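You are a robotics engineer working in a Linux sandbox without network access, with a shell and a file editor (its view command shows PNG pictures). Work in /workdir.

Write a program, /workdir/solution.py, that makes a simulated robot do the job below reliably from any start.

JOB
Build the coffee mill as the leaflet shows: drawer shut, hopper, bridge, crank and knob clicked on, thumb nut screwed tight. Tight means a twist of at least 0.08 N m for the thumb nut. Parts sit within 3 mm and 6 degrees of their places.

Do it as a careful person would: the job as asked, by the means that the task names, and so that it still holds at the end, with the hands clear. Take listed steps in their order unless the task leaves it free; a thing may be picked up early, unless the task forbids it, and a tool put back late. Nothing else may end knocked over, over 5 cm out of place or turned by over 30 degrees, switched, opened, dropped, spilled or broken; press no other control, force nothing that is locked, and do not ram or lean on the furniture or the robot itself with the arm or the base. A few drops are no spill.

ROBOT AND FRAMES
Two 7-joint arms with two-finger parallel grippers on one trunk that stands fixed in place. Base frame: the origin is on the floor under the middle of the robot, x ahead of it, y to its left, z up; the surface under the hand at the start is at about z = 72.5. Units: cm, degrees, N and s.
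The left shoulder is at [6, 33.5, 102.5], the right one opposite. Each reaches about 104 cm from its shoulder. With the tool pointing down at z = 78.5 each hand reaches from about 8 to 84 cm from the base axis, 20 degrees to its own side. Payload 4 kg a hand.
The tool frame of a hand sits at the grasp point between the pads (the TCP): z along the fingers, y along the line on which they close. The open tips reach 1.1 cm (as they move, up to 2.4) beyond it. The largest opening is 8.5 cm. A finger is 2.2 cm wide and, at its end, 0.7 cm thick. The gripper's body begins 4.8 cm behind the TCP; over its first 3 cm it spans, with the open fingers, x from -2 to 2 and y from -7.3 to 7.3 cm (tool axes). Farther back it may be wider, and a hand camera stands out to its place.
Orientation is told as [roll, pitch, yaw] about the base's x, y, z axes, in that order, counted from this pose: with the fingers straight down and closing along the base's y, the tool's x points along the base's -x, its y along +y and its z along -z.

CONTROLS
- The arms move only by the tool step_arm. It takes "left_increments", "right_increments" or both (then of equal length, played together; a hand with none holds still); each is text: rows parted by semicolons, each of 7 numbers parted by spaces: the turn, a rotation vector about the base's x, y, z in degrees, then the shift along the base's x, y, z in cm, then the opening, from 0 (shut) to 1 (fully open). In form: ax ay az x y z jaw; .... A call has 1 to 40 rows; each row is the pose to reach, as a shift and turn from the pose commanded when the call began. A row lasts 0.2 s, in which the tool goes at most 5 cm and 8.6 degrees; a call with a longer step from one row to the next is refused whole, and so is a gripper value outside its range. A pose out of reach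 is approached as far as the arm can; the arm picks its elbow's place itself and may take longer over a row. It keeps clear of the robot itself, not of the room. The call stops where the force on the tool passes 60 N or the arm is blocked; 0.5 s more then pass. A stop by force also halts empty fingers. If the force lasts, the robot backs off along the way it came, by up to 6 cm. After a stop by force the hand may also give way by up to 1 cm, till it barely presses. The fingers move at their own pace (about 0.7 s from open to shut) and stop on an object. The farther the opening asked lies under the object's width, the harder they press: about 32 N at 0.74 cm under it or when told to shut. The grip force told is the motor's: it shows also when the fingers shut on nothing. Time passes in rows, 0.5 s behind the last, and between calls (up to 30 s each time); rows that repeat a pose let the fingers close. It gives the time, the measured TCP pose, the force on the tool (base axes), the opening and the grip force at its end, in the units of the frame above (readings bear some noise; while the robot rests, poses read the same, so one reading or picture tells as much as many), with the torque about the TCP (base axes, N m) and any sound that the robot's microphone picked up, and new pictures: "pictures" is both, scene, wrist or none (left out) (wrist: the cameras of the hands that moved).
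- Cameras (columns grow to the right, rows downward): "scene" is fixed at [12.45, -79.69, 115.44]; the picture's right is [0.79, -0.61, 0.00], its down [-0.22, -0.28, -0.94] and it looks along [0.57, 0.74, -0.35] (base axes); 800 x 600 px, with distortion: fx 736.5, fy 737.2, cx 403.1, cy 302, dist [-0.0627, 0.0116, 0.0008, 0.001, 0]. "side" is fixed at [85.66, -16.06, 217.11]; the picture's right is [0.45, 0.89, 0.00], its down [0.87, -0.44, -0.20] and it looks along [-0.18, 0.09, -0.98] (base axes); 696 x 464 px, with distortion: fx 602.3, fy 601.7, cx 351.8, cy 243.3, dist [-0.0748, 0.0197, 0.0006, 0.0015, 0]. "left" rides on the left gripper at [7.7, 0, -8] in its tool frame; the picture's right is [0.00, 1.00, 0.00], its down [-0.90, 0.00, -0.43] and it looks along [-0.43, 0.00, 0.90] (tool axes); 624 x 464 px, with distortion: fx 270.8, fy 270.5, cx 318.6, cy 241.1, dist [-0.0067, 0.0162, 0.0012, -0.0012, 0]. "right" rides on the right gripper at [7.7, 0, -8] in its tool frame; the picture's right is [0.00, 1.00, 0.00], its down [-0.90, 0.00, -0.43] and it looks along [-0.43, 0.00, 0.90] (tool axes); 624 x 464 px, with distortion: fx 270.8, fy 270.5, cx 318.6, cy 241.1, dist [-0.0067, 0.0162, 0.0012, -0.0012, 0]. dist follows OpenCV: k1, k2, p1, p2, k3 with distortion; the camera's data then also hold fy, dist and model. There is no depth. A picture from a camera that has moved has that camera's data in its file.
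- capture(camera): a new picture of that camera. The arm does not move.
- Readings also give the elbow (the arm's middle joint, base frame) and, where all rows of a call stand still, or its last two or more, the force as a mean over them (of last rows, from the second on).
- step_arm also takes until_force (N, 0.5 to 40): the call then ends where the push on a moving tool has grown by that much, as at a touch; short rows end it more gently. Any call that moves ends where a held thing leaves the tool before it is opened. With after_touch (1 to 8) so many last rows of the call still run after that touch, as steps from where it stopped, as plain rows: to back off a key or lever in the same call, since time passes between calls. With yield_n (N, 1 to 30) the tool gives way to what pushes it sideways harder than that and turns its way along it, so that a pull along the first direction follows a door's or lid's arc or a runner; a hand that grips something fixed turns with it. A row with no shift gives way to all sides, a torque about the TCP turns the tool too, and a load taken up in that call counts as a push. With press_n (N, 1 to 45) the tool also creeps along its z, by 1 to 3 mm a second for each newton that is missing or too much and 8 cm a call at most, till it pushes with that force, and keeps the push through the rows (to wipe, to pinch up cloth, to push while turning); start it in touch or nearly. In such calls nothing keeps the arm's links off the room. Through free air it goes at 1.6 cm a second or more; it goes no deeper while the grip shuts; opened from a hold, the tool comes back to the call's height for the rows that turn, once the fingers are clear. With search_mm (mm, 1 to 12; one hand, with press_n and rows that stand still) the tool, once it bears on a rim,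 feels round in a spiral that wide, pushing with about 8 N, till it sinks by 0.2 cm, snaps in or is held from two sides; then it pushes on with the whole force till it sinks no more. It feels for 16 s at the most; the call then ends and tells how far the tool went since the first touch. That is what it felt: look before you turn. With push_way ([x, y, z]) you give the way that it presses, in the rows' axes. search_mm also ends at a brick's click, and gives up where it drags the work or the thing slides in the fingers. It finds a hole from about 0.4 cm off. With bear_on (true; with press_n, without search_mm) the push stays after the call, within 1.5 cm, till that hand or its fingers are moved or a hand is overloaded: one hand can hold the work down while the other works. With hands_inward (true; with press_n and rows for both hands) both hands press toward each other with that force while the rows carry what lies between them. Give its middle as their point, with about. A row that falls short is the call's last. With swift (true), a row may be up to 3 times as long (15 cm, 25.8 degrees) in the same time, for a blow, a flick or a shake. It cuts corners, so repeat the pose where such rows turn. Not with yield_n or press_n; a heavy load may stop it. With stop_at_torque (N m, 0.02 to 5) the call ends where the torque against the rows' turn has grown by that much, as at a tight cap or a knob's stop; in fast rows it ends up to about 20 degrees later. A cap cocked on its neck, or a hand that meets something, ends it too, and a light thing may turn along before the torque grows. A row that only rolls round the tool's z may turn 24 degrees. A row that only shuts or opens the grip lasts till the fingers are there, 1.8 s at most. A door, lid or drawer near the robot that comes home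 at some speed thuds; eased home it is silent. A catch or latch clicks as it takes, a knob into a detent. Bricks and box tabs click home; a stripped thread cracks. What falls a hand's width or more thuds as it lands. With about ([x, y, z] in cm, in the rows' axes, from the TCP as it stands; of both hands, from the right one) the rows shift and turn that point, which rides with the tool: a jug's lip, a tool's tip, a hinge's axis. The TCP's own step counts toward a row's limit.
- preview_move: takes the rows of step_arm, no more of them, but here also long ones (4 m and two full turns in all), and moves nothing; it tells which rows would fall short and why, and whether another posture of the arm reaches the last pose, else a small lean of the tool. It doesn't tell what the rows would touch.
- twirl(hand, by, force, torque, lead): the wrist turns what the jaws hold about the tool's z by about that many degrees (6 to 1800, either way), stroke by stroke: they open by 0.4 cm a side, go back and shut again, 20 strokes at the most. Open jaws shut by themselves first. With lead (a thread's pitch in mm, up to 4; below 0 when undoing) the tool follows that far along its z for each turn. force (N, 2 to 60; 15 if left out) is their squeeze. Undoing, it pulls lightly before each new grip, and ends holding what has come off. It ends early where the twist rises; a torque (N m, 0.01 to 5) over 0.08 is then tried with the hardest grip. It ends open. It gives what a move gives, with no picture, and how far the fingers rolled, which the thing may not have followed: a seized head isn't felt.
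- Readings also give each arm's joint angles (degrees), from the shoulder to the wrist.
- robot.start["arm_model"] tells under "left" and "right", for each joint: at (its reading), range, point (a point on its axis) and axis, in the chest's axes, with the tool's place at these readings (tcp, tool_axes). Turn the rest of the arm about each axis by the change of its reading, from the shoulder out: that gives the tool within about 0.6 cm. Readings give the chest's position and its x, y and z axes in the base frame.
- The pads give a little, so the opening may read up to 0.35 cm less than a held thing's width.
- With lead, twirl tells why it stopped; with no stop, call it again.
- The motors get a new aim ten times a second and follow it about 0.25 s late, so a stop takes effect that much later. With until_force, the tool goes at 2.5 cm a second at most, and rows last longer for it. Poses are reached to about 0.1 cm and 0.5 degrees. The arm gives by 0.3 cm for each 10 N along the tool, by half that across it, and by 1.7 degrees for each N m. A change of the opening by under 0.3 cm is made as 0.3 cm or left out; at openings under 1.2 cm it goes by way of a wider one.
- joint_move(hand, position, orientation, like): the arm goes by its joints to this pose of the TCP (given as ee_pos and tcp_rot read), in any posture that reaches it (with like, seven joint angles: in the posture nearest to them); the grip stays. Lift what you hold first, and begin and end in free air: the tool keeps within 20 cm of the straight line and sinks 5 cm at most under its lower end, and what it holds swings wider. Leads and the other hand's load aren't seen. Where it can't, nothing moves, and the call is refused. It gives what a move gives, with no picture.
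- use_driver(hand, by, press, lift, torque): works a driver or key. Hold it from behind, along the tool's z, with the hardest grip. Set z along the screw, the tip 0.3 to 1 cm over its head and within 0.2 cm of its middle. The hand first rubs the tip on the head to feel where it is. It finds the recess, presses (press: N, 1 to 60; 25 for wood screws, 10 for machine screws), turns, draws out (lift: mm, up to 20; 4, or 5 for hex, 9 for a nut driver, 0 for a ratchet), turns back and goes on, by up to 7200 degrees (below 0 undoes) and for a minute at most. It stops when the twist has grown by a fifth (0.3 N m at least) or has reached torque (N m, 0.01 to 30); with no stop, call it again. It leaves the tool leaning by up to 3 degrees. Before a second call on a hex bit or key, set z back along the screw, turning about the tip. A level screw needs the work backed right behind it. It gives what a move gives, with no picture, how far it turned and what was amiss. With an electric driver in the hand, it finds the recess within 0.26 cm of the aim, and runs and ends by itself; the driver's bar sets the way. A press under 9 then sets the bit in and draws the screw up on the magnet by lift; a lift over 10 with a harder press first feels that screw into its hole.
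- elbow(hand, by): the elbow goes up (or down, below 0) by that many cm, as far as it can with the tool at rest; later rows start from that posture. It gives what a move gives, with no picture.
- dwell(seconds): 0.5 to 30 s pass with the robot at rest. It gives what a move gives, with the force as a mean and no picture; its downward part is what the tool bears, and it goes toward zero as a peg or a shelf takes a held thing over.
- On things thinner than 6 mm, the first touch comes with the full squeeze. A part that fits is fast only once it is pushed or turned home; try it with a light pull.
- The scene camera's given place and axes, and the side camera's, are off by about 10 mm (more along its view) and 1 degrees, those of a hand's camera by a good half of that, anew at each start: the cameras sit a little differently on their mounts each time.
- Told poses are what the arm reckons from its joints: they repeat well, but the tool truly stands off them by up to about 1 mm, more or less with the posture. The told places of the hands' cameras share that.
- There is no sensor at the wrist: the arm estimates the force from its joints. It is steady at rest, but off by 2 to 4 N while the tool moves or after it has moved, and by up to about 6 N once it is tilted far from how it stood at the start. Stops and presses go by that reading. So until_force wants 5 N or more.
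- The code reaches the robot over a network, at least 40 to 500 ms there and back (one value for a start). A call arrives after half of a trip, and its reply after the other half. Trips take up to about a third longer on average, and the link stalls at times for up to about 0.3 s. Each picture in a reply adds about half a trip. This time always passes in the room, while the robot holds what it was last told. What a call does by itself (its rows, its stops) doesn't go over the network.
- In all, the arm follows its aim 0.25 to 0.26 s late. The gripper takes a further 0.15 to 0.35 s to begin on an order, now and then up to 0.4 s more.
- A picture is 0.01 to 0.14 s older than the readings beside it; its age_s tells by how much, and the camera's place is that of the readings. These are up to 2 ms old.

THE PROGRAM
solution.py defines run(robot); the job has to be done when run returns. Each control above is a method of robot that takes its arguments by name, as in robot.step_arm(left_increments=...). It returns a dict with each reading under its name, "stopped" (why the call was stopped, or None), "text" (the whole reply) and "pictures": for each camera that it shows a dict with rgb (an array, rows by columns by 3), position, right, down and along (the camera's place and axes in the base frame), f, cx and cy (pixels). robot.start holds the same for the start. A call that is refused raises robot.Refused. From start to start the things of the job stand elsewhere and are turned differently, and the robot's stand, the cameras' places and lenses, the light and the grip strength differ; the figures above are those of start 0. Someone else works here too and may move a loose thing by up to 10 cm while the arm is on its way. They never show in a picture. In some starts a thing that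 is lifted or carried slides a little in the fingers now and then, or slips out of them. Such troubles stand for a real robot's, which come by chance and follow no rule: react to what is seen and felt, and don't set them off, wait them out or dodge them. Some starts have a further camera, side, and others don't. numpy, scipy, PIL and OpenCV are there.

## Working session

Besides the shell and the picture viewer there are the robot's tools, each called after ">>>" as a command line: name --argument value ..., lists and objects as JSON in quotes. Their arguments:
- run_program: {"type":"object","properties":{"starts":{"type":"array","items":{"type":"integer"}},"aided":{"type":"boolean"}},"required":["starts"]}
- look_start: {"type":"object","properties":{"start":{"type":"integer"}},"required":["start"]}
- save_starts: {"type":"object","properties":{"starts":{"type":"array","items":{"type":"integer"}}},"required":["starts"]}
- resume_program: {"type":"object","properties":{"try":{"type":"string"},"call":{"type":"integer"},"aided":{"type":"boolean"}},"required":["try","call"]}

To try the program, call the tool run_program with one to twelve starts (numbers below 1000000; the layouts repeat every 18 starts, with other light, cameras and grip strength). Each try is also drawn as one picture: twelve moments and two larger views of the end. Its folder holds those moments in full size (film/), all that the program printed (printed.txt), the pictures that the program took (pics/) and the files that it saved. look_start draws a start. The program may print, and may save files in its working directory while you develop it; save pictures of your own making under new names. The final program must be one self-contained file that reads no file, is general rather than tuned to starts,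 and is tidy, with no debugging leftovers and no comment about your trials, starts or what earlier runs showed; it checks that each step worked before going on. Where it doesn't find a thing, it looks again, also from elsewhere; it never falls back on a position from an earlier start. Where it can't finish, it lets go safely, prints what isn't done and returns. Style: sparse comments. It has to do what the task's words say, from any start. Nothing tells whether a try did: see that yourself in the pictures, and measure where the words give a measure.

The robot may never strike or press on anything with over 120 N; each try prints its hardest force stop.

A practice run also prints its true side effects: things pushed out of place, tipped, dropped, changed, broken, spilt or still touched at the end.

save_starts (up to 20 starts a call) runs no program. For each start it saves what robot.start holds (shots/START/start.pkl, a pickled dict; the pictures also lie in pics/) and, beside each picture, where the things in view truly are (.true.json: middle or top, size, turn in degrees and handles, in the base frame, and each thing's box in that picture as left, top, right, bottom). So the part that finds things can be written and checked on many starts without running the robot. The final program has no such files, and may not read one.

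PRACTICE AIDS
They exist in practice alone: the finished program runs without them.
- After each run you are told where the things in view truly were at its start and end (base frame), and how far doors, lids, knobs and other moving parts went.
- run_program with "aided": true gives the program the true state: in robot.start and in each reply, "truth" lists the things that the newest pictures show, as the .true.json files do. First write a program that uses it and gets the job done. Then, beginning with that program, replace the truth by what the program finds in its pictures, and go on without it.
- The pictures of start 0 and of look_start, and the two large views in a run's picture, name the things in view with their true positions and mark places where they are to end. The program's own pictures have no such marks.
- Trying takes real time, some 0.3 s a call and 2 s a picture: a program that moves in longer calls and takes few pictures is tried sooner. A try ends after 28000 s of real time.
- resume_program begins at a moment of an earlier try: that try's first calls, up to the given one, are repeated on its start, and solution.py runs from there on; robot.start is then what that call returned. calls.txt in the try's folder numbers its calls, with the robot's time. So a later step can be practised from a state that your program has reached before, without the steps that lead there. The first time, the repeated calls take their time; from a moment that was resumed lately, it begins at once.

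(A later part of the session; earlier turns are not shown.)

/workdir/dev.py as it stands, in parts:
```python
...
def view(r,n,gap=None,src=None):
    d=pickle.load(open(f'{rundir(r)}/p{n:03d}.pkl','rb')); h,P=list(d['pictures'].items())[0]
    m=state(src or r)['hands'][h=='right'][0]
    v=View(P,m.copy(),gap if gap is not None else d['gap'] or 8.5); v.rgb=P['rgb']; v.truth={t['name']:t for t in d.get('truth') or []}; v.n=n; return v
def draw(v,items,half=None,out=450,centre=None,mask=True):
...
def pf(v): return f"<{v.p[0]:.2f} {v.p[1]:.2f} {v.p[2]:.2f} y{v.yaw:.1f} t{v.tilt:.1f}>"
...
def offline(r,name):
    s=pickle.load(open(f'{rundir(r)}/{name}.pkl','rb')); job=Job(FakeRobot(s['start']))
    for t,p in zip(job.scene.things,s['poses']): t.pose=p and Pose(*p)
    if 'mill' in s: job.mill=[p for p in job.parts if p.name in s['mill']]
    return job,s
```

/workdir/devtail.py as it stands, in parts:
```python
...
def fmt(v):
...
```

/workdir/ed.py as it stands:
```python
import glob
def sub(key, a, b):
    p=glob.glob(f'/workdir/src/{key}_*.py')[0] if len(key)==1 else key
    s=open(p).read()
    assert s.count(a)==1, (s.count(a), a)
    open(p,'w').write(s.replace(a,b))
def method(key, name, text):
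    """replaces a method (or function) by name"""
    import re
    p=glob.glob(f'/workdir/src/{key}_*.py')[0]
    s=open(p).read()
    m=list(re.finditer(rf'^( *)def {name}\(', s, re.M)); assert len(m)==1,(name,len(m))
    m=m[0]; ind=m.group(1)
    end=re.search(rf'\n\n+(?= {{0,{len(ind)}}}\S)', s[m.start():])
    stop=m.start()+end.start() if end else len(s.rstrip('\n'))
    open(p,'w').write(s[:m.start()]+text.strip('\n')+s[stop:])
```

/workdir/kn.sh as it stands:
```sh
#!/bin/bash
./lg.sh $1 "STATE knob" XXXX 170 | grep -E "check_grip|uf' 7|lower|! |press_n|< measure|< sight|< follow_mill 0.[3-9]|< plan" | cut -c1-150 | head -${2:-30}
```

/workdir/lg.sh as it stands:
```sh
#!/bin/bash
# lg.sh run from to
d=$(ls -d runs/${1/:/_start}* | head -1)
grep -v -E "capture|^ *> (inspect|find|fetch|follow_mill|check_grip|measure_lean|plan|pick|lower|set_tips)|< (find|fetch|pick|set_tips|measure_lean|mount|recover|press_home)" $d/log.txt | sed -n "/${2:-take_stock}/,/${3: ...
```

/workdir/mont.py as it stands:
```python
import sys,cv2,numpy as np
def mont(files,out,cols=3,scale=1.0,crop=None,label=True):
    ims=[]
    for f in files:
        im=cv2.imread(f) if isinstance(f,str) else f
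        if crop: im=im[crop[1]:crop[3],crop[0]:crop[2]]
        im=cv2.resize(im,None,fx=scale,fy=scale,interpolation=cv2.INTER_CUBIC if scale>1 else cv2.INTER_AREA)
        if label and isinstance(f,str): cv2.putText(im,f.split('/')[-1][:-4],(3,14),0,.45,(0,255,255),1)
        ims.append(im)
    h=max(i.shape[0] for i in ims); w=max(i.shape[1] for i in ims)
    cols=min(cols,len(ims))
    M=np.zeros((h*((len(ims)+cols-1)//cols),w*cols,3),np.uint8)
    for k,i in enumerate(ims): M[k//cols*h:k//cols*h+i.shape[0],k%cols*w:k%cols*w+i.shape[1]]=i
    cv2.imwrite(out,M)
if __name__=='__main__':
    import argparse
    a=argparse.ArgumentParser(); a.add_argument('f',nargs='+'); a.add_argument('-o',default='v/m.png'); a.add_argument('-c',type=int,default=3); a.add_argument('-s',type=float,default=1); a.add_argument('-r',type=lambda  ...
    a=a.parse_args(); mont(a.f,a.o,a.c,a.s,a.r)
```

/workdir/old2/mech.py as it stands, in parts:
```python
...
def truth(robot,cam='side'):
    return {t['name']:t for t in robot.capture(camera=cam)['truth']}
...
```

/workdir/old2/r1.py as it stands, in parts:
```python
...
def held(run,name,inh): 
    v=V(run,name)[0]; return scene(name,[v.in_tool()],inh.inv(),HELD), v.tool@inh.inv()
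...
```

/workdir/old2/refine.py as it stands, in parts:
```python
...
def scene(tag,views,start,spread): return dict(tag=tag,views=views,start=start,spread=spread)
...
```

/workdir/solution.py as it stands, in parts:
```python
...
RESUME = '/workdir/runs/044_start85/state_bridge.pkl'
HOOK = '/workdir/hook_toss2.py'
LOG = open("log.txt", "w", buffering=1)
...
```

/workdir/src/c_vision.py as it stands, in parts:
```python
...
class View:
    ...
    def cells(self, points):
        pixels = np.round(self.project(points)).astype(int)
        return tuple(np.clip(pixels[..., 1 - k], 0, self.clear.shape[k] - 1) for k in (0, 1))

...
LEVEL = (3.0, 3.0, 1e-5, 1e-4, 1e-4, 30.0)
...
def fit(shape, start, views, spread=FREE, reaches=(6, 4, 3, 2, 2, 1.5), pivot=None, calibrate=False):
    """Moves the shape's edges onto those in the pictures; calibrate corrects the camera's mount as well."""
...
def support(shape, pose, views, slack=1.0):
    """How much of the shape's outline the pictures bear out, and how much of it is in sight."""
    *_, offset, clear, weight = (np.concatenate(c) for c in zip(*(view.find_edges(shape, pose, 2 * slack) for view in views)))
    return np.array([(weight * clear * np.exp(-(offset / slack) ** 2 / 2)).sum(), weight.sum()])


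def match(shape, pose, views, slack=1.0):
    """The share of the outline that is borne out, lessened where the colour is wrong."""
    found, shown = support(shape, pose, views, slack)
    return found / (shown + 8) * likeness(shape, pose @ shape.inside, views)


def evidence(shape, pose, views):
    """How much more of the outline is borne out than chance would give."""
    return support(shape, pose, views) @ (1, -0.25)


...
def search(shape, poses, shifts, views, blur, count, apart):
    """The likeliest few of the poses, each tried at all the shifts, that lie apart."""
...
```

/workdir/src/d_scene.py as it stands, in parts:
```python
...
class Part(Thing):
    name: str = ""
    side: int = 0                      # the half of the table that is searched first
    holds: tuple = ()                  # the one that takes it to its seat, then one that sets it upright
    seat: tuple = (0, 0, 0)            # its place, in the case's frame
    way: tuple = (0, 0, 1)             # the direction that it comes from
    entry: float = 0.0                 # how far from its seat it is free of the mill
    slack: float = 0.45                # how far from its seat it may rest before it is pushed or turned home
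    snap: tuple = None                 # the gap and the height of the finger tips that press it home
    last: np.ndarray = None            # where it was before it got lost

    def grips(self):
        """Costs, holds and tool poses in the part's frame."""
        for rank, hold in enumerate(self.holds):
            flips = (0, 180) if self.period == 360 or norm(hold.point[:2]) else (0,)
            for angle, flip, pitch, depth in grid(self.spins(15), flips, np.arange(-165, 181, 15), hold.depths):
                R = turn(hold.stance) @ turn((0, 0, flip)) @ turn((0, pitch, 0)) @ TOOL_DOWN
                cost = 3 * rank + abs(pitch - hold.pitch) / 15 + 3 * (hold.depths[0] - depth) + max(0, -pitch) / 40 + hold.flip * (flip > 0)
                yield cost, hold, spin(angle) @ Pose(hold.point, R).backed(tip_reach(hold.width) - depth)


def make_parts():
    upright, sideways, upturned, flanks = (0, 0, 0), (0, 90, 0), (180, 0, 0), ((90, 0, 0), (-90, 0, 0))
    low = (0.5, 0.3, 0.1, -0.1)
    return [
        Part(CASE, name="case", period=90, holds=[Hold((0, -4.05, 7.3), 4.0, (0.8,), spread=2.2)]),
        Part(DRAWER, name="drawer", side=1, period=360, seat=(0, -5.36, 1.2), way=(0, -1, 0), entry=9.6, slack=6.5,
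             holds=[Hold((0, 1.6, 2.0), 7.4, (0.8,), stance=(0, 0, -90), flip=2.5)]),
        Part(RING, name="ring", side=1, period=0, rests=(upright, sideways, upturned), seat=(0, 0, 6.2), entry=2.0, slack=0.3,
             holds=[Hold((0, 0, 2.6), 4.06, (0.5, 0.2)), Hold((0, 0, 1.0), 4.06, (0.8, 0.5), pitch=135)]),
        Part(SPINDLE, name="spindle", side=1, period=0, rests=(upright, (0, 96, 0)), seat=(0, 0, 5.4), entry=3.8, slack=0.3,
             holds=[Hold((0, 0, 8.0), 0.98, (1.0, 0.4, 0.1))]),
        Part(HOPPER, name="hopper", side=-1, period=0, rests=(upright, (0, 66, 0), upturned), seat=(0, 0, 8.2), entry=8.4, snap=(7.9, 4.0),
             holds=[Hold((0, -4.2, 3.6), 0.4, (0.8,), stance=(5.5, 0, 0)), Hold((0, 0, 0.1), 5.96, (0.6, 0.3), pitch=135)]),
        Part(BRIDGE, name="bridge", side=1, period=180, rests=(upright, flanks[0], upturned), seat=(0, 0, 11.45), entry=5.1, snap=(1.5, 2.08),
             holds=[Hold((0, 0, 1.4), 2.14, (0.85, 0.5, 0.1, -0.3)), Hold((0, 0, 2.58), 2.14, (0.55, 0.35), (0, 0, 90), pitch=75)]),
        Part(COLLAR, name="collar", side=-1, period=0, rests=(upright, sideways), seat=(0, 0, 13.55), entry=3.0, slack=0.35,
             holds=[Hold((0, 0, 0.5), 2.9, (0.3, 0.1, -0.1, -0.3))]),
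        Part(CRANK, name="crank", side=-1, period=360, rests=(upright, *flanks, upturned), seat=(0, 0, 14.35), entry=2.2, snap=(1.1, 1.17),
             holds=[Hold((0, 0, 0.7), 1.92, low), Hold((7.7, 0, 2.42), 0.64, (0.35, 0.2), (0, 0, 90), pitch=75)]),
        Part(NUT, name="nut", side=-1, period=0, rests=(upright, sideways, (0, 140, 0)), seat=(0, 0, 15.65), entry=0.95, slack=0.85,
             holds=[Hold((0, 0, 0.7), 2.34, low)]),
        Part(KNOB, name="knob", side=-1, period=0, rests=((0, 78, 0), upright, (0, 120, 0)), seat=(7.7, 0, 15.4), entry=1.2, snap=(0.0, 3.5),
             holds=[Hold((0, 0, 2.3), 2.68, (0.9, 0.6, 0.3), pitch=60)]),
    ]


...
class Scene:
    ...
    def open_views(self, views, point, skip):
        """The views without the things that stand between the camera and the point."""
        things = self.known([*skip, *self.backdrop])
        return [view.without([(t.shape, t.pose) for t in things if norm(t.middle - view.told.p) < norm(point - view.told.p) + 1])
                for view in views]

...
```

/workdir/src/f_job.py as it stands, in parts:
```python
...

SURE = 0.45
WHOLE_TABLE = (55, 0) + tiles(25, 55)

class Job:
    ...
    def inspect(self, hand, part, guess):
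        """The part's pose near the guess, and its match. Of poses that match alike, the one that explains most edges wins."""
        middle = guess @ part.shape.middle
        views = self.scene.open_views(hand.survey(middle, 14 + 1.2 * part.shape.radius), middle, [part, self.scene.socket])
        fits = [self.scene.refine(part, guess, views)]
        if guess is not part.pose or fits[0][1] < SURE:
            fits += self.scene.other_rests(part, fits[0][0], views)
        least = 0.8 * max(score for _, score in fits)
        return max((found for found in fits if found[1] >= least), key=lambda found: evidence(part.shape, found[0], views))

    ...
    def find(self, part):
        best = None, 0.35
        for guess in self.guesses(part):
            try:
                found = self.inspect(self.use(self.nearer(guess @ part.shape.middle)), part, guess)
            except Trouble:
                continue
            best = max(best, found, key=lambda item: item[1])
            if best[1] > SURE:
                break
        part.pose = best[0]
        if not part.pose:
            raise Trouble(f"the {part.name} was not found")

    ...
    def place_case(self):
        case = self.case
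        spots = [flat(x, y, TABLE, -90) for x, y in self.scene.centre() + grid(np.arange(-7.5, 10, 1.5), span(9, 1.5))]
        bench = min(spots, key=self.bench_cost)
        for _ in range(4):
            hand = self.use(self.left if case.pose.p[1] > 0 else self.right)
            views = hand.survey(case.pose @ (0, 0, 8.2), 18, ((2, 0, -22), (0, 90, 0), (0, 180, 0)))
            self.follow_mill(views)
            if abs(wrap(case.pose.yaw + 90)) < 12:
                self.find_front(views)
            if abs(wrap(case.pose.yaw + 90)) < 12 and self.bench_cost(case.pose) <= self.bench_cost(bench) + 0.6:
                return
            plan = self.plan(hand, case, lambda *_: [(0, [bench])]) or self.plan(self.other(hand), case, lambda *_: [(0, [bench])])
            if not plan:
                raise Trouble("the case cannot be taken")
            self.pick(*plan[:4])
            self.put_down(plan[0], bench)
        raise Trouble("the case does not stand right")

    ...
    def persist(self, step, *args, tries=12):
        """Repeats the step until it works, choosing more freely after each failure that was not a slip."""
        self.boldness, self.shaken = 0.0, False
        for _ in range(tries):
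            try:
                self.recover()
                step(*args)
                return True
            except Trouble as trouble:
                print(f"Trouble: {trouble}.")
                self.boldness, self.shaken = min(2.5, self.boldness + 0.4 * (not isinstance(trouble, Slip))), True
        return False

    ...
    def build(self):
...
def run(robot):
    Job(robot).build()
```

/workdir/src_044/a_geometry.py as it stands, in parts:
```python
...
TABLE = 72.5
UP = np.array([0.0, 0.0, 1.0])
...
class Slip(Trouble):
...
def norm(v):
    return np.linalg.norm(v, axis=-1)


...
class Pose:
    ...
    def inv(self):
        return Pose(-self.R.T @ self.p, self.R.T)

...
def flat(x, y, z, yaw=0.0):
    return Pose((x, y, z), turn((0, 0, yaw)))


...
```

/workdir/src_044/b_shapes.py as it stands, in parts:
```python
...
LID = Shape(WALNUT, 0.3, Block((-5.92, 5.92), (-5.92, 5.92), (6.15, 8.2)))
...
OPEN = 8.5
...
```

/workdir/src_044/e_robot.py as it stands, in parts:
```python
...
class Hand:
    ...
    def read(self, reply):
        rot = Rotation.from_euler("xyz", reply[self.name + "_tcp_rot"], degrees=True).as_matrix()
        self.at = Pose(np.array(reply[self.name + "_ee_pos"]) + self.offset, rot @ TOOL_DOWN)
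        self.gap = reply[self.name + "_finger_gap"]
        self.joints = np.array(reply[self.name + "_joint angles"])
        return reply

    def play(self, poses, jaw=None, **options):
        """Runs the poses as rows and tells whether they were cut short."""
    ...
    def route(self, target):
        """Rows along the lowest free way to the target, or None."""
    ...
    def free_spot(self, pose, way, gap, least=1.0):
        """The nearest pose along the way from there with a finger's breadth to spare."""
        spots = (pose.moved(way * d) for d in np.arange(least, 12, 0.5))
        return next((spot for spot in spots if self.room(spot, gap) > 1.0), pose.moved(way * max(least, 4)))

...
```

View /workdir/v/m.png

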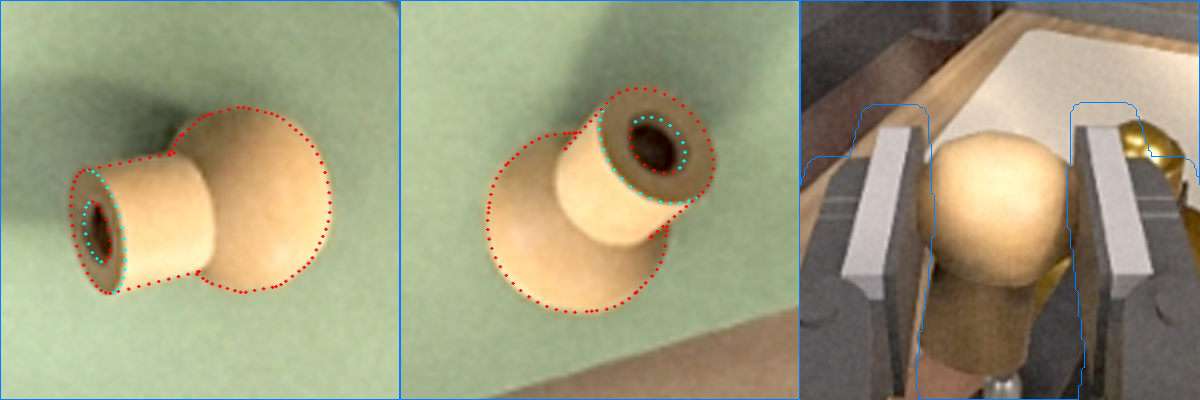

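```bash
cd /workdir; cat > an_sure.py <<'E'
import re,glob,sys,collections,numpy as np
D=collections.defaultdict(list)
for d in [d for g in sys.argv[1:] for d in sorted(glob.glob(f'runs/{g}*'))]:
    log=open(d+'/log.txt').read()
    for m in re.finditer(r'> find (\w+)\n(.*?)\n *[<!] find(.*?)\n',log,re.S):
        sc=[float(x) for x in re.findall(r'< inspect \[<[^>]*> (\S+)\]',m[2])]
        e=re.search(r'ERR \[(.*?)\] tilt (\d+)/(\d+)',m[3])
        if not sc or not e: continue
        err=np.linalg.norm([float(x) for x in e[1].split(',')]); dt=abs(int(e[2])-int(e[3]))
        D[m[1]].append((max(sc),err<0.45 and dt<8,int(e[3]),len(sc),d[5:8]+':'+d.split('start')[1]))
for k,v in D.items():
    g=np.array([x[0] for x in v if x[1]])
    print(k,len(g),'min %.2f p10 %.2f med %.2f'%(g.min(),np.percentile(g,10),np.median(g)),'low:',[(x[0],x[2],x[3]) for x in v if x[1] and x[0]<0.5][:12],'BAD',[(x[0],x[2],x[4]) for x in v if not x[1]][:8])
E
python an_sure.py 035 037 038 042 044 045
```

```text
drawer 32 min 0.40 p10 0.45 med 0.60 low: [(0.4, 3, 7), (0.42, 3, 7), (0.4, 3, 7), (0.45, 3, 3), (0.48, 3, 1), (0.49, 3, 2), (0.46, 4, 2)] BAD [(0.43, 3, '035:55')]
ring 29 min 0.49 p10 0.57 med 0.68 low: [(0.49, 0, 1)] BAD [(0.43, 0, '042:82')]
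spindle 23 min 0.41 p10 0.44 med 0.58 low: [(0.41, 96, 6), (0.48, 96, 1), (0.47, 96, 4), (0.43, 96, 6), (0.42, 96, 6), (0.46, 0, 1)] BAD [(0.41, 96, '042:81')]
hopper 27 min 0.54 p10 0.59 med 0.66 low: [] BAD []
bridge 40 min 0.56 p10 0.62 med 0.66 low: [] BAD [(0.55, 65, '044:80')]
collar 24 min 0.57 p10 0.65 med 0.73 low: [] BAD [(0.32, 0, '035:54'), (0.72, 0, '042:82'), (0.71, 0, '042:82')]
crank 133 min 0.61 p10 0.65 med 0.69 low: [] BAD [(0.47, 6, '035:56'), (0.67, 6, '035:56'), (0.73, 6, '035:58'), (0.72, 6, '035:58'), (0.73, 6, '035:58'), (0.78, 0, '035:58'), (0.72, 0, '042:81'), (0.73, 0, '042:81')]
nut 19 min 0.55 p10 0.58 med 0.64 low: [] BAD []
knob 19 min 0.53 p10 0.55 med 0.63 low: [] BAD [(0.45, 121, '045:85')]
```

```bash
cd /workdir; cat hook_drop.py; grep -n "\.last" src/*.py; grep -l "case slipped" runs/*/printed.txt
```

```text
def setup(job):
    rng = np.random.default_rng(int(abs(job.left.at.p[0] * 1000 + job.right.at.p[1] * 777)) + SEED)
    real, dropped = Job.insert, set()

    def insert(self, hand, part, angle):
        if part.name not in dropped and part.name in DROP:
            dropped.add(part.name)
            target = hand.free_spot((self.seat(part, part.entry + 1.5) @ spin(angle) @ hand.held.inv()).moved(np.array([0, 10 * hand.side, 0])), UP, hand.gap, 0)
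            rows = hand.route(target)
            if rows:
                k = max(1, int(len(rows) * rng.uniform(0.3, 1.0)) - 2)
                hand.run(rows[:k])
                hand.load = None
                hand.play((rows[k:] + rows[-1:] * 3)[:3], min(OPEN, hand.gap + 2.5))
                part.pose, part.last = None, hand.at @ hand.held @ part.shape.middle
                log("DROPPED", part.name, fmt(part.last))
                raise Slip(f"the {part.name} was dropped on purpose")
        return real(self, hand, part, angle)
    Job.insert = insert


globals().update(SEED=0, DROP="drawer ring spindle hopper bridge collar crank nut knob")
setup(job)
job.build()
src/e_robot.py:106:            part.pose, part.last = None, self.at @ self.held @ part.shape.middle
src/f_job.py:131:            part.last = part.middle
src/f_job.py:133:        if part.last is not None:
src/f_job.py:134:            centre = np.array([*np.clip(part.last[:2], (30, -55), (80, 55)), TABLE])
src/f_job.py:405:            part.pose, part.last, self.boldness = None, part.middle, min(2.5, self.boldness + 0.3)
```

```bash
cd /workdir; export OMP_NUM_THREADS=1; python - <<'E'
from ed import *
sub('d','''    last: np.ndarray = None            # where it was before it got lost
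''','''    sure: float = 0.5                  # the match that ends a search for it
    last: Pose = None                  # where it was before it got lost
''')
sub('d','(0, 120, 0)), seat=(7.7','(0, 120, 0), (0, 160, 0)), seat=(7.7')
sub('d','entry=9.6, slack=6.5,','entry=9.6, slack=6.5, sure=0.42,')
sub('d','entry=3.8, slack=0.3,','entry=3.8, slack=0.3, sure=0.42,')
sub('e','None, self.at @ self.held @ part.shape.middle','None, self.at @ self.held')
sub('f','SURE = 0.45\n','')
sub('f','fits[0][1] < SURE','fits[0][1] < part.sure')
sub('f','best[1] > SURE','best[1] > part.sure')
sub('f','''            part.last = part.middle
            yield part.pose
        if part.last is not None:
            centre = np.array([*np.clip(part.last[:2], (30, -55), (80, 55)), TABLE])''','''            part.last = part.pose
            yield part.pose
        if part.last:
            centre = np.clip(part.last @ part.shape.middle, (30, -55, TABLE), (80, 55, TABLE))''')
sub('f','None, part.middle, min(2.5','None, part.pose, min(2.5')
sub('f','''        case = self.case
        spots =''','''        case = self.case
        case.pose = case.pose or flat(*case.last.p[:2], TABLE, case.last.yaw)
        spots =''')
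sub('f','except Trouble as trouble:\n                print','except (Trouble, ValueError) as trouble:\n                print')
sub('hook_drop.py',' @ hand.held @ part.shape.middle',' @ hand.held')
sub('hook_toss.py','None, part.middle','None, part.pose')
sub('hook_toss2.py','None, part.middle','None, part.pose')
E
python build.py; cat build.py
```

```text
1702 lines
"""build.py [final] [RESUME=path]: joins src/ into solution.py"""
import sys, glob, re
text = ""
for f in sorted(glob.glob("/workdir/src/[a-z]_*.py")):
    body = open(f).read()
    body = re.sub(r"^from [a-z]_\w+ import \*\n", "", body)
    text += body
if "final" not in sys.argv:
    tail = open("/workdir/devtail.py").read()
    for a in sys.argv[1:]:
        if "=" in a:
            k, v = a.split("=", 1)
            tail = tail.replace(f"{k} = None", f"{k} = {v!r}")
    text += "\n\n" + tail
open("/workdir/solution.py", "w").write(text)
compile(text, "solution.py", "exec")
print(len(text.split("\n")), "lines")
```

```bash
cd /workdir; cat > an_slip.py <<'E'
import re,glob,sys,numpy as np
for d in sorted(glob.glob('runs/0[2-9]*')):
    try: L=open(d+'/log.txt').read().split('\n')
    except: continue
    pick=None
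    for i,l in enumerate(L):
        if '< pick' in l:
            m=[re.search(r't=([\d.]+) \[(.*?)\]',x) for x in L[i-3:i]]; m=[x for x in m if x]
            pick=(float(m[-1][1]),np.array(eval(m[-1][2]))) if m else None
        if '> pick' in l: name=l.split()[3]; pick=None
        if 'case <' in l: case=re.search(r'case <(\S+) (\S+)',l)
        if 'left the tool' in l:
            m=re.search(r'#(\d+).*t=([\d.]+) \[(.*?)\]',l); p=np.array(eval(m[3]))
            print(d[5:],name,m[1],'dt %.1f'%(float(m[2])-pick[0]) if pick else '-', 'moved %.1f'%np.linalg.norm(p-pick[1]) if pick else '', 'z',p[2],'from mill %.1f'%np.hypot(p[0]-float(case[1]),p[1]-float(case[2])))
E
python an_slip.py
```

```text
029_start47 hopper 177 dt 30.8 moved 9.8 z 85.86 from mill 0.3
033_start27 spindle 162 dt 1.5 moved 10.1 z 90.07 from mill 11.8
035_start54 hopper 179 dt 43.2 moved 20.9 z 86.49 from mill 0.2
035_start56 hopper 222 dt 45.7 moved 19.9 z 86.43 from mill 0.2
035_start56 collar 277 dt 0.9 moved 0.7 z 77.41 from mill 22.5
035_start56 crank 321 -  z 78.21 from mill 16.5
035_start56 knob 497 dt 6.0 moved 16.9 z 89.54 from mill 21.3
035_start56 knob 519 dt 4.0 moved 23.2 z 92.96 from mill 18.3
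035_start57 ring 112 dt 3.4 moved 22.7 z 90.63 from mill 12.1
035_start57 hopper 201 dt 44.6 moved 31.5 z 85.98 from mill 1.0
035_start58 hopper 229 dt 43.0 moved 37.2 z 86.04 from mill 0.3
035_start58 crank 308 dt 0.7 moved 0.2 z 77.67 from mill 30.2
035_start59 hopper 343 dt 39.8 moved 23.6 z 86.17 from mill 0.4
035_start59 bridge 380 dt 36.7 moved 24.2 z 90.98 from mill 0.1
037_start75 hopper 222 dt 37.1 moved 31.7 z 85.95 from mill 0.7
037_start76 drawer 114 dt 28.1 moved 8.2 z 78.69 from mill 18.0
037_start76 ring 179 dt 1.5 moved 9.4 z 81.69 from mill 25.0
037_start76 hopper 249 dt 1.9 moved 14.5 z 88.35 from mill 21.9
037_start76 hopper 290 dt 35.4 moved 28.1 z 85.9 from mill 0.9
037_start76 crank 386 dt 31.2 moved 34.2 z 91.47 from mill 0.1
037_start77 hopper 195 dt 37.3 moved 22.0 z 87.31 from mill 0.2
037_start90 hopper 195 dt 36.7 moved 22.0 z 85.71 from mill 0.9
037_start90 bridge 232 dt 35.4 moved 31.8 z 90.3 from mill 0.1
042_start81 hopper 494 dt 41.1 moved 16.6 z 85.94 from mill 0.1
042_start82 hopper 564 dt 46.4 moved 31.6 z 86.13 from mill 0.2
042_start84 hopper 522 dt 41.3 moved 18.7 z 86.31 from mill 0.3
042_start84 crank 651 dt 2.0 moved 9.0 z 84.0 from mill 17.2
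044_start80 hopper 398 dt 44.6 moved 26.9 z 86.12 from mill 0.2
044_start80 bridge 462 dt 1.8 moved 2.3 z 79.84 from mill 21.3
044_start80 crank 718 dt 39.4 moved 38.2 z 91.25 from mill 0.2
044_start85 hopper 351 dt 35.1 moved 25.2 z 86.56 from mill 0.2
044_start85 bridge 419 dt 7.8 moved 6.5 z 79.87 from mill 33.3
045_start85 bridge 436 dt 3.2 moved 5.4 z 82.07 from mill 31.1
045_start85 crank 587 dt 1.6 moved 2.3 z 78.17 from mill 33.1
045_start85 knob 982 dt 4.0 moved 11.7 z 89.25 from mill 15.9
```

```bash
cd /workdir; cat > hook_case.py <<'E'
def setup(job):
    real, dropped = Job.put_down, []

    def put_down(self, hand, pose):
        if hand.load is self.case and not dropped:
            dropped.append(1)
            rows = hand.route(hand.free_spot(pose @ hand.held.inv(), UP, hand.gap))
            k = max(1, len(rows) // 2)
            hand.run(rows[:k])
            part, hand.load = hand.load, None
            hand.play((rows[k:] + rows[-1:] * 3)[:2], min(OPEN, hand.gap + 2.5))
            part.pose, part.last = None, hand.at @ hand.held
            log("DROPPED", part.name, fmt(part.last))
            raise Slip(f"the {part.name} was dropped on purpose")
        return real(self, hand, pose)
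    Job.put_down = put_down


setup(job)
job.build()
E
python build.py HOOK=/workdir/hook_case.py
```

```text
1702 lines
```

>>> run_program --starts '[91,92,96]' --aided true

```text
start 91: the program ran to its end; ended at 1248 s after 473 calls; force stops 0; side effects: none; picture: runs/046_start91/film.png
truly, at the start (base frame, cm): coffee mill case middle [58.3, -4.9, 76.6], turned 82.0 degrees; grounds drawer middle [61.2, 17.7, 75.5], turned 8.0 degrees; burr ring middle [51.9, 31.5, 74.8], turned 178.0 degrees; burr spindle middle [74.3, 19.0, 79.1], turned -88.0 degrees; notched collar middle [71.5, -34.2, 73.7], turned 150.0 degrees; bean hopper middle [76.7, -20.1, 75.1], turned -180.0 degrees; bearing bridge middle [73.9, 28.0, 74.3], turned 42.0 degrees; mill crank middle [61.4, -23.8, 74.4], turned 61.0 degrees; thumb nut middle [65.3, -37.9, 74.2], turned -9.0 degrees; crank knob middle [74.5, -45.8, 73.7], turned -86.0 degrees; green prep board middle [65.0, -32.1, 72.9], turned -91.0 degrees; cream prep board middle [64.1, 24.2, 73.4], turned -88.0 degrees
truly, at the end (base frame, cm): coffee mill case middle [63.4, -1.0, 76.6], turned -91.0 degrees; grounds drawer middle [60.7, -0.9, 75.9], turned -91.0 degrees; burr ring middle [63.2, -0.9, 80.2], turned -126.0 degrees; burr spindle middle [63.2, -1.0, 83.5], turned -60.0 degrees; notched collar middle [63.2, -1.0, 86.5], turned 129.0 degrees; bean hopper middle [63.1, -1.0, 82.7], turned -145.0 degrees; bearing bridge middle [63.1, -1.0, 85.1], turned 89.0 degrees; mill crank middle [63.0, -4.9, 88.0], turned -93.0 degrees; thumb nut middle [63.2, -1.1, 89.1], turned 85.0 degrees; crank knob middle [62.8, -8.9, 89.6], turned 74.0 degrees; green prep board middle [65.0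, -32.1, 72.9], turned -91.0 degrees
Trouble: the case was dropped on purpose.
Trouble: the hopper has moved.
The coffee mill is built.
calls 473 t 1247.9 cpu 118

start 92: the program ran to its end; ended at 1036 s after 455 calls; force stops 0; side effects: none; picture: runs/046_start92/film.png
truly, at the start (base frame, cm): coffee mill case middle [65.9, 9.2, 76.6], turned 107.0 degrees; grounds drawer middle [53.9, 26.6, 75.5], turned -114.0 degrees; burr ring middle [56.8, 41.6, 74.8], turned -111.0 degrees; burr spindle middle [72.5, 26.5, 79.1], turned -92.0 degrees; notched collar middle [55.4, -19.2, 73.7], turned -27.0 degrees; bean hopper middle [74.7, -12.3, 75.3], turned 165.0 degrees; bearing bridge middle [65.8, 39.0, 74.0], turned -84.0 degrees; mill crank middle [48.2, -10.6, 74.1], turned -83.0 degrees; thumb nut middle [59.1, -30.9, 74.2], turned 11.0 degrees; crank knob middle [71.4, -26.8, 74.5], turned 141.0 degrees; green prep board middle [63.7, -23.0, 72.9], turned -84.0 degrees; cream prep board middle [62.7, 32.3, 73.4], turned -92.0 degrees
truly, at the end (base frame, cm): coffee mill case middle [62.0, 3.0, 76.6], turned -90.0 degrees; grounds drawer middle [59.3, 3.0, 75.9], turned -90.0 degrees; burr ring middle [61.8, 3.0, 80.2], turned -51.0 degrees; burr spindle middle [61.7, 3.0, 83.5], turned -35.0 degrees; notched collar middle [61.7, 3.0, 86.5], turned 10.0 degrees; bean hopper middle [61.7, 3.0, 82.7], turned 170.0 degrees; bearing bridge middle [61.7, 3.0, 85.1], turned -90.0 degrees; mill crank middle [61.6, -0.9, 88.0], turned -92.0 degrees; thumb nut middle [61.7, 2.9, 89.1], turned 1.0 degrees; crank knob middle [61.5, -4.9, 89.6], turned -43.0 degrees; cream prep board middle [62.7, 32.3, 73.4], turned -92.0 degrees
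Trouble: the case was dropped on purpose.
Trouble: the collar slipped out of the fingers.
The coffee mill is built.
calls 455 t 1035.9 cpu 88

start 96: the program ran to its end; ended at 1278 s after 538 calls; force stops 0; side effects: none; picture: runs/046_start96/film.png
truly, at the start (base frame, cm): coffee mill case middle [65.2, 0.3, 76.6], turned -21.0 degrees; grounds drawer middle [53.7, 20.6, 75.5], turned 84.0 degrees; burr ring middle [66.8, 16.5, 74.6], turned -144.0 degrees; burr spindle middle [72.2, 23.3, 79.1], turned -85.0 degrees; notched collar middle [58.6, -20.2, 73.7], turned 69.0 degrees; bean hopper middle [78.3, -22.0, 75.0], turned 86.0 degrees; bearing bridge middle [68.3, 35.0, 74.3], turned 56.0 degrees; mill crank middle [57.8, -32.9, 74.4], turned 71.0 degrees; thumb nut middle [46.2, -36.2, 74.2], turned 20.0 degrees; crank knob middle [47.7, -25.9, 74.5], turned -65.0 degrees; green prep board middle [60.7, -28.6, 72.9], turned -98.0 degrees; cream prep board middle [61.8, 28.0, 73.4], turned -85.0 degrees
truly, at the end (base frame, cm): coffee mill case middle [61.6, -0.4, 76.6], turned -90.0 degrees; grounds drawer middle [58.9, -0.4, 75.9], turned -90.0 degrees; burr ring middle [61.3, -0.4, 80.2], turned -91.0 degrees; burr spindle middle [61.3, -0.4, 83.5], turned -28.0 degrees; notched collar middle [61.3, -0.4, 86.5], turned -6.0 degrees; bean hopper middle [61.3, -0.4, 82.7], turned 156.0 degrees; bearing bridge middle [61.3, -0.4, 85.1], turned 90.0 degrees; mill crank middle [61.2, -4.3, 88.0], turned -92.0 degrees; thumb nut middle [61.3, -0.5, 89.1], turned -25.0 degrees; crank knob middle [61.1, -8.3, 89.6], turned -90.0 degrees; green prep board middle [60.7, -28.6, 72.9], turned -98.0 degrees; cream prep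 board middle [61.8, 28.0, 73.4], turned -85.0 degrees
Trouble: the case was dropped on purpose.
Trouble: the knob is not in its place.
The coffee mill is built.
calls 538 t 1278.0 cpu 134
```

```bash
cd /workdir; python sm.py 46; ./kn.sh 046:96; grep -h "twirl" runs/046*/log.txt | cut -c1-420
```

```text
== 046_start91
  75 ! place_case: the case was dropped on purpose
  115 .48 CG drawer moved [-0.03 0.15 0.29] turned [0.21 3.34 0.0] ERR [0.02 -0.07 -0.26] tilt 3/0 NOM [0.05 0.09 0.03] tilt 0/0
  148 .29 CG ring moved [-0.04 0.11 0.06] turned [-0.14 -2.04 -0.0] ERR [-0.23 -0.05 -0.14] tilt 2/1 NOM [-0.14 -0.13 -0.08] tilt 0/1
  189 ! pick: the hopper has moved
  329 .33 CG crank moved [-0.01 -0.04 -0.03] turned [0.0 2.27 0.0] ERR [-0.08 0.24 0.12] tilt 2/1 NOM [-0.13 0.23 0.1] tilt 0/1
  435 .90 CG knob moved [0.08 -0.04 -0.06] turned [0.0 -6.27 0.07] ERR [-0.12 0.05 0.12] tilt 6/7 NOM [-0.08 0.12 0.04] tilt 0/7
== 046_start92
  73 ! place_case: the case was dropped on purpose
  267 ! insert: the collar slipped out of the fingers
  408 .29 CG knob moved [0.24 -0.04 -0.14] turned [-0.0 -2.0 -0.01] ERR [-0.01 -0.33 0.41] tilt 2/4 NOM [0.03 -0.31 0.13] tilt 0/4
  410 lower False
  415 .14 CG knob moved [0.0 0.0 0.0] turned [0.0 0.0 0.0] ERR [-0.06 -0.27 0.33] tilt 0/2 NOM [-0.06 -0.27 0.33] tilt 0/2
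  417 lower False
  422 .17 CG knob moved [0.0 0.0 0.0] turned [0.0 0.0 0.0] ERR [-0.02 -0.27 0.41] tilt 0/2 NOM [-0.02 -0.27 0.41] tilt 0/2
== 046_start96
  72 ! place_case: the case was dropped on purpose
  253 .66 CG hopper moved [-0.07 -0.05 0.55] turned [0.22 4.58 0.51] ERR [0.12 0.27 -0.36] tilt 5/8 NOM [0.16 0.2 0.19] tilt 0/8
  328 .06 CG collar moved [0.0 0.0 0.0] turned [0.0 0.0 0.0] ERR [-0.03 0.27 -0.04] tilt 0/1 NOM [-0.03 0.27 -0.04] tilt 0/1
  387 .16 CG nut moved [0.0 0.0 0.0] turned [0.0 0.0 0.0] ERR [-0.01 0.27 0.09] tilt 0/0 NOM [-0.01 0.27 0.09] tilt 0/0
  #448 step_arm right 1  t=1093.2  3.86  heard: thud
  454 < measure inf pose <61.06 -8.42 86.26 y-90.1 t0.0> seat <61.08 -8.16 87.90 y-89.4 t0.0> ERR [4.36 7.68 14.01] tilt 0/100
  454 ! mount: the knob is not in its place
 < plan [right knob H2.68 <-1.01 -1.01 2.68 y-135.0 t105.0> <60.96 -8.05 88.35 y50.0 t0.0>] pose <46.58 -27.02 74.11 y9.5 t79.4>
 < check_grip 0.20 CG knob moved [0.0 0.0 0.0] turned [0.0 0.0 0.0] ERR [0.01 0.19 0.03] tilt 0/1 NOM [0.01 0.19 0.03] tilt 0/1
 < check_grip 0.21 CG knob moved [0.0 0.0 0.0] turned [0.0 0.0 0.0] ERR [-0.03 0.15 0.02] tilt 0/1 NOM [-0.03 0.15 0.02] tilt 0/1
 < sight_pin [0.0 0.0 -0.0]
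 #447 right 10 [('uf' 7)] [61.19 -11.66 90.43] [-0.6 74.7 -85.2] F [-2.2 -0.7 1.7] gap 2.65 
 < lower True pose <46.58 -27.02 74.11 y9.5 t79.4>
 < measure inf pose <61.06 -8.42 86.26 y-90.1 t0.0> seat <61.08 -8.16 87.90 y-89.4 t0.0> ERR [4.36 7.68 14.01] tilt 0/100
! mount: the knob is not in its place
 < plan pose <55.82 -17.36 74.33 y59.9 t99.9>
 < plan [right knob H2.68 <-1.65 0.44 1.84 y165.0 t75.0> <55.61 -24.64 75.23 y120.0 t30.0>] pose <55.82 -17.36 74.33 y59.9 t99.9>
 #482 right 4 [('uf' 7)] [55.71 -25.34 77.64] [0.7 74.8 -74.5] F [-3.7 2.4 2.2] gap 2.69 
 < plan [right knob H2.68 <-1.42 0.00 2.68 y180.0 t105.0> <60.95 -8.02 88.35 y109.9 t0.0>] pose <55.10 -23.99 74.12 y104.6 t77.5>
 < check_grip 0.17 CG knob moved [0.0 0.0 0.0] turned [0.0 0.0 0.0] ERR [-0.06 0.18 0.12] tilt 0/0 NOM [-0.06 0.18 0.12] tilt 0/0
 < sight_pin [-0.03 0.08 -0.0]
 #507 right 10 [('uf' 7)] [61.45 -9.54 90.76] [1.2 75.3 -69.1] F [-3.3 0.6 7.7] gap 2.65 
 < lower True pose <55.10 -23.99 74.12 y104.6 t77.5>
 < measure 0.24 pose <60.96 -8.08 88.12 y-105.0 t0.3> seat <60.99 -8.16 87.90 y-89.7 t0.0> ERR [-0.03 0.21 0.17] tilt 0/1
 #518 right 7 [('press_n' 18)] [61.11 -8.28 93.75] [0.8 0.2 -90.1] F [-2.8 -2.2 17.2] gap 0.0 heard: snap
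 < measure 0.06 pose <61.01 -8.14 87.96 y-88.7 t0.2> seat <61.02 -8.13 87.90 y-89.5 t0.0> ERR [-0.09 0.16 0.1] tilt 0/1
 < measure 0.07 pose <61.30 -0.20 86.84 y-92.0 t0.3> seat <61.30 -0.27 86.85 y-89.9 t0.0> ERR [-0.03 0.35 -0.04] tilt 0/1
 < measure 0.10 pose <55.75 -0.42 73.70 y-89.5 t0.0> seat <55.84 -0.44 73.70 y-89.5 t0.0> ERR [-0.0 0.0 -0.02] tilt 0/0
    #388 twirl left  [('by', 720), ('force', 15), ('torque', 0.15), ('lead', 1.0)] t=939.6 [63.15, -1.06, 90.89] [0.7, -0.2, 59.2] F [1.9, -0.1, 1.0] gap 3.52  fingers rolled: 720.0
    #389 twirl left  [('by', 720), ('force', 15), ('torque', 0.15), ('lead', 1.0)] t=997.8 [63.22, -1.1, 90.62] [1.2, -0.3, 59.1] F [0.8, -0.3, -0.2] gap 3.52  fingers rolled: 720.0
    #390 twirl left  [('by', 720), ('force', 15), ('torque', 0.15), ('lead', 1.0)] t=1064.7 [63.29, -1.07, 90.48] [0.4, -2.0, 104.8] F [1.0, 0.9, 0.3] gap 3.52 STOP the twist at the wrist rose to the torque asked for fingers rolled: 695.0
    #378 twirl left  [('by', 720), ('force', 15), ('torque', 0.15), ('lead', 1.0)] t=780.2 [61.64, 2.99, 91.04] [0.5, -0.3, 59.4] F [-0.5, 1.9, 0.4] gap 3.65  fingers rolled: 720.0
    #379 twirl left  [('by', 720), ('force', 15), ('torque', 0.15), ('lead', 1.0)] t=837.9 [61.72, 2.98, 90.94] [0.4, -0.7, 59.3] F [-2.1, 0.2, 1.1] gap 3.51  fingers rolled: 720.0
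    #380 twirl left  [('by', 720), ('force', 15), ('torque', 0.15), ('lead', 1.0)] t=903.9 [61.67, 3.0, 90.91] [-0.9, -1.1, 111.3] F [-0.2, 3.2, -0.6] gap 3.51 STOP the twist at the wrist rose to the torque asked for fingers rolled: 695.0
    #411 twirl left  [('by', 720), ('force', 15), ('torque', 0.15), ('lead', 1.0)] t=903.4 [61.29, -0.37, 90.94] [0.0, 0.3, 59.8] F [0.1, -0.6, 1.8] gap 3.74  fingers rolled: 720.0
    #412 twirl left  [('by', 720), ('force', 15), ('torque', 0.15), ('lead', 1.0)] t=962.4 [61.29, -0.38, 90.87] [0.3, -0.3, 59.8] F [0.5, -0.6, 1.7] gap 3.74  fingers rolled: 720.0
    #413 twirl left  [('by', 720), ('force', 15), ('torque', 0.15), ('lead', 1.0)] t=1022.3 [61.27, -0.46, 90.74] [0.1, 0.3, 59.7] F [0.9, 0.1, 0.5] gap 3.71  fingers rolled: 720.0
    #414 twirl left  [('by', 720), ('force', 15), ('torque', 0.15), ('lead', 1.0)] t=1034.9 [61.29, -0.51, 90.74] [0.3, 0.6, 39.9] F [-1.3, 0.5, 2.2] gap 3.51 STOP the twist at the wrist rose to the torque asked for fingers rolled: 18.0
```

```bash
cd /workdir; export OMP_NUM_THREADS=1; ./lg.sh 046:96 "STATE knob" "! mount" 190 | sed -n '12,48p'; cat > t1.py <<'E'
from dev import *
ims=[]
for n in (441,445,451):
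    try: v=view('46:96',n,gap=2.65)
    except Exception as e: print(e); continue
    print(n,{k:(v.truth[k]['centre'],v.truth[k]['yaw'],v.truth[k]['tilt']) for k in ('crank knob','mill crank','coffee mill case') if k in v.truth})
    ims.append(draw(v,[],half=80,out=400,centre=(61,-8.1,89.5)))
cv2.imwrite('v/m.png',np.hstack(ims))
E
python t1.py; ls runs/046_start96/p4[3-5]*
```

```text
 #437 right 3 [48.21 -25.43 77.6] [-3.3 -4.2 -127.9] F [-0.3 -0.2 -2.9] gap 2.65 
 > insert right knob 140.00
 #438 right 13 [61.14 -19.69 93.37] [1.1 75.3 -84.2] F [-4.6 1.2 -0.1] gap 2.65 
 ELBOW [35.68 -62.21 108.5]
 #440 right 6 [61.08 -9.6 93.27] [1.0 75.1 -84.2] F [-2.3 0.9 1.0] gap 2.65 
 ELBOW [39.28 -58.04 108.51]
 best_fit <-1.39 -0.05 -2.44 y135.0 t0.9> 0.57
 < check_grip 0.20 CG knob moved [0.0 0.0 0.0] turned [0.0 0.0 0.0] ERR [0.01 0.19 0.03] tilt 0/1 NOM [0.01 0.19 0.03] tilt 0/1
 best_fit <61.39 -2.20 72.50 y-89.9 t0.0> 0.72
 < follow_mill 2.02 case <61.39 -2.20 72.50 y-89.9 t0.0>
 #442 right 6 [61.19 -21.66 93.28] [-0.6 74.8 -85.4] F [-3.2 1.2 0.9] gap 2.65 
 ELBOW [35.39 -62.54 108.36]
 #444 right 5 [61.22 -11.64 93.24] [1.0 75.0 -83.7] F [-4.1 1.5 0.5] gap 2.65 
 ELBOW [38.74 -58.72 108.58]
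 best_fit <-1.39 -0.05 -2.43 y135.0 t0.9> 0.61
 < check_grip 0.21 CG knob moved [0.0 0.0 0.0] turned [0.0 0.0 0.0] ERR [-0.03 0.15 0.02] tilt 0/1 NOM [-0.03 0.15 0.02] tilt 0/1
 best_fit <61.41 -2.33 72.50 y-89.6 t0.0> 0.67
 < follow_mill 0.17 case <61.39 -2.20 72.50 y-89.9 t0.0>
 > sight_pin <61.08 -10.04 90.58 y50.3 t0.2> [V443 V445] V445
 best_fit <61.50 -1.27 86.85 y-92.6 t0.0> 0.19
 < sight_pin [0.0 0.0 -0.0]
 #446 right 2 [61.22 -11.64 92.19] [-0.6 74.8 -85.2] F [-4.5 1.6 1.7] gap 2.65 
 ELBOW [38.89 -58.64 108.07]
 #447 right 10 [('uf' 7)] [61.19 -11.66 90.43] [-0.6 74.7 -85.2] F [-2.2 -0.7 1.7] gap 2.65 
 ELBOW [39.06 -58.66 106.9]
 < lower True pose <46.58 -27.02 74.11 y9.5 t79.4>
 #448 right 1 [61.18 -11.66 90.41] [-0.6 74.7 -85.3] F [-2.2 -0.9 1.9] gap 3.86 heard: thud
 ELBOW [39.06 -58.66 106.9]
 #449 right 2 [61.42 -14.11 91.17] [-0.5 74.7 -85.2] F [-2.0 1.9 0.1] gap 3.86 
 ELBOW [38.2 -59.66 107.33]
 < insert pose <61.03 -10.08 87.74 y50.4 t0.3>
 > measure right knob
 #450 right 1 [61.38 -14.09 91.13] [-0.5 74.7 -85.2] F [-2.0 1.8 -0.3] gap 8.5 
 ELBOW [38.2 -59.66 107.33]
 #451 right 14 [60.63 -10.1 100.56] [0.0 0.1 -15.1] F [-0.2 0.5 0.4] gap 8.5 
 #453 right 14 [61.26 -9.79 100.58] [-0.2 -0.4 -114.8] F [-1.3 -0.1 0.1] gap 8.5 
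 best_fit <61.35 -0.30 72.50 y-89.4 t0.0> 0.49
441 {'crank knob': ([60.9, -8.2, 92.3], -65.0, 1), 'mill crank': ([61.2, -4.2, 88.0], -93.0, 0), 'coffee mill case': ([61.6, -0.4, 76.6], -90.0, 0)}
445 {'crank knob': ([61.1, -10.2, 92.3], -65.0, 1), 'mill crank': ([61.2, -4.2, 88.0], -93.0, 0), 'coffee mill case': ([61.6, -0.4, 76.6], -90.0, 0)}
[Errno 2] No such file or directory: '/workdir/runs/046_start96/p451.pkl'
runs/046_start96/p431.pkl
runs/046_start96/p434.pkl
runs/046_start96/p439.pkl
runs/046_start96/p441.pkl
runs/046_start96/p443.pkl
runs/046_start96/p445.pkl
runs/046_start96/p452.pkl
runs/046_start96/p454.pkl
runs/046_start96/p458.pkl
```

```bash
cd /workdir; export OMP_NUM_THREADS=1; cat > t1.py <<'E'
from dev import *
job,s=offline('46:96','state_knob')
old=job.case.pose; new=flat(61.39,-2.2,72.5,-89.9)
vs=[view('46:96',n,gap=2.65) for n in (439,441)]
W=job.scene.open_views(vs,old@(0,0,6),[job.case,job.knob])
print(pf(old))
for p in (old,new,fit(LID,old,W,LEVEL,(8,5,3,2,1.5))): print(pf(p),match(LID,p,W),support(LID,p,W),evidence(LID,p,W),[round(w.clear[w.cells(p@LID.points)].mean(),2) for w in W])
ims=[draw(w,[(LID,p)],half=312,out=500) for w in W for p in (old,)]+[draw(W[0],[(LID,new)],half=312,out=500)]
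cv2.imwrite('v/m.png',np.hstack(ims))
E
python t1.py
```

```text
<61.31 -0.20 72.50 y-90.0 t0.0>
<61.31 -0.20 72.50 y-90.0 t0.0> 0.433210749674601 [ 62.08 135.3 ] 28.25410042837032 [np.float32(0.54), np.float32(0.15)]
<61.39 -2.20 72.50 y-89.9 t0.0> 0.5724675774959921 [ 70.01 114.3 ] 41.43778472775983 [np.float32(0.5), np.float32(0.11)]
<61.38 -0.24 72.50 y-89.6 t0.0> 0.4930363669094684 [ 70.43 134.85] 36.717745013017556 [np.float32(0.53), np.float32(0.15)]
```

View /workdir/v/m.png

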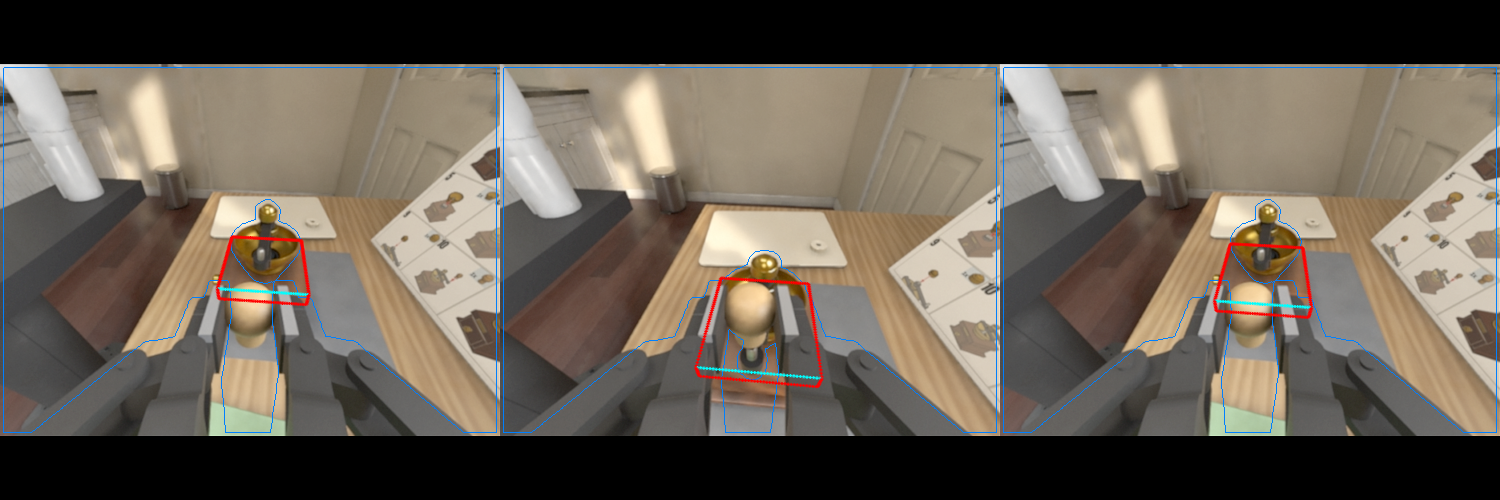

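```bash
cd /workdir; grep -h -A1 "> sight_pin" runs/0{39,40,41,42,44,45,46}*/log.txt | grep best_fit | awk '{print $NF}' | sort | tr '\n' ' '; echo; grep -H "< follow_mill" runs/0{37,42,44,45,46}*/log.txt | awk '$4>0.4' | sed 's/runs.//; s/.log.txt: */ /' | cut -c1-100
```

```text
0.19 0.33 0.35 0.38 0.39 0.39 0.40 0.42 0.43 0.44 0.45 0.45 0.45 0.45 0.46 0.47 0.47 0.47 0.47 0.47 0.49 0.51 0.51 
037_start75 < follow_mill 0.52 case <55.54 -11.19 72.50 y-88.8 t0.0> cpu 0.1
037_start75 < follow_mill 0.93 case <55.32 -10.37 72.50 y-89.5 t0.0> cpu 0.1
037_start75 < follow_mill 1.50 case <55.81 -11.71 72.50 y-88.8 t0.0> cpu 0.4
037_start76 < follow_mill 1.77 case <51.07 -10.07 72.50 y-90.1 t0.0> cpu 0.4
037_start76 < follow_mill 0.78 case <51.34 -10.60 72.50 y-91.6 t0.0> cpu 0.1
042_start82 < follow_mill 4.27 case <56.55 -4.53 72.50 y-90.9 t0.0> cpu 1.2
042_start82 < follow_mill 0.42 case <44.95 -16.48 72.50 y-90.4 t0.0> cpu 0.1
046_start91 < follow_mill 1.57 case <57.67 -2.29 72.50 y-9.9 t0.0> cpu 0.5
046_start92 < follow_mill 0.97 case <66.58 6.42 72.50 y-166.4 t0.0> cpu 0.5
046_start96 < follow_mill 1.38 case <63.09 -0.28 72.50 y-60.2 t0.0> cpu 0.5
046_start96 < follow_mill 2.02 case <61.39 -2.20 72.50 y-89.9 t0.0> cpu 0.1
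046_start96 < follow_mill 1.96 case <61.35 -0.30 72.50 y-89.4 t0.0> cpu 0.4
```

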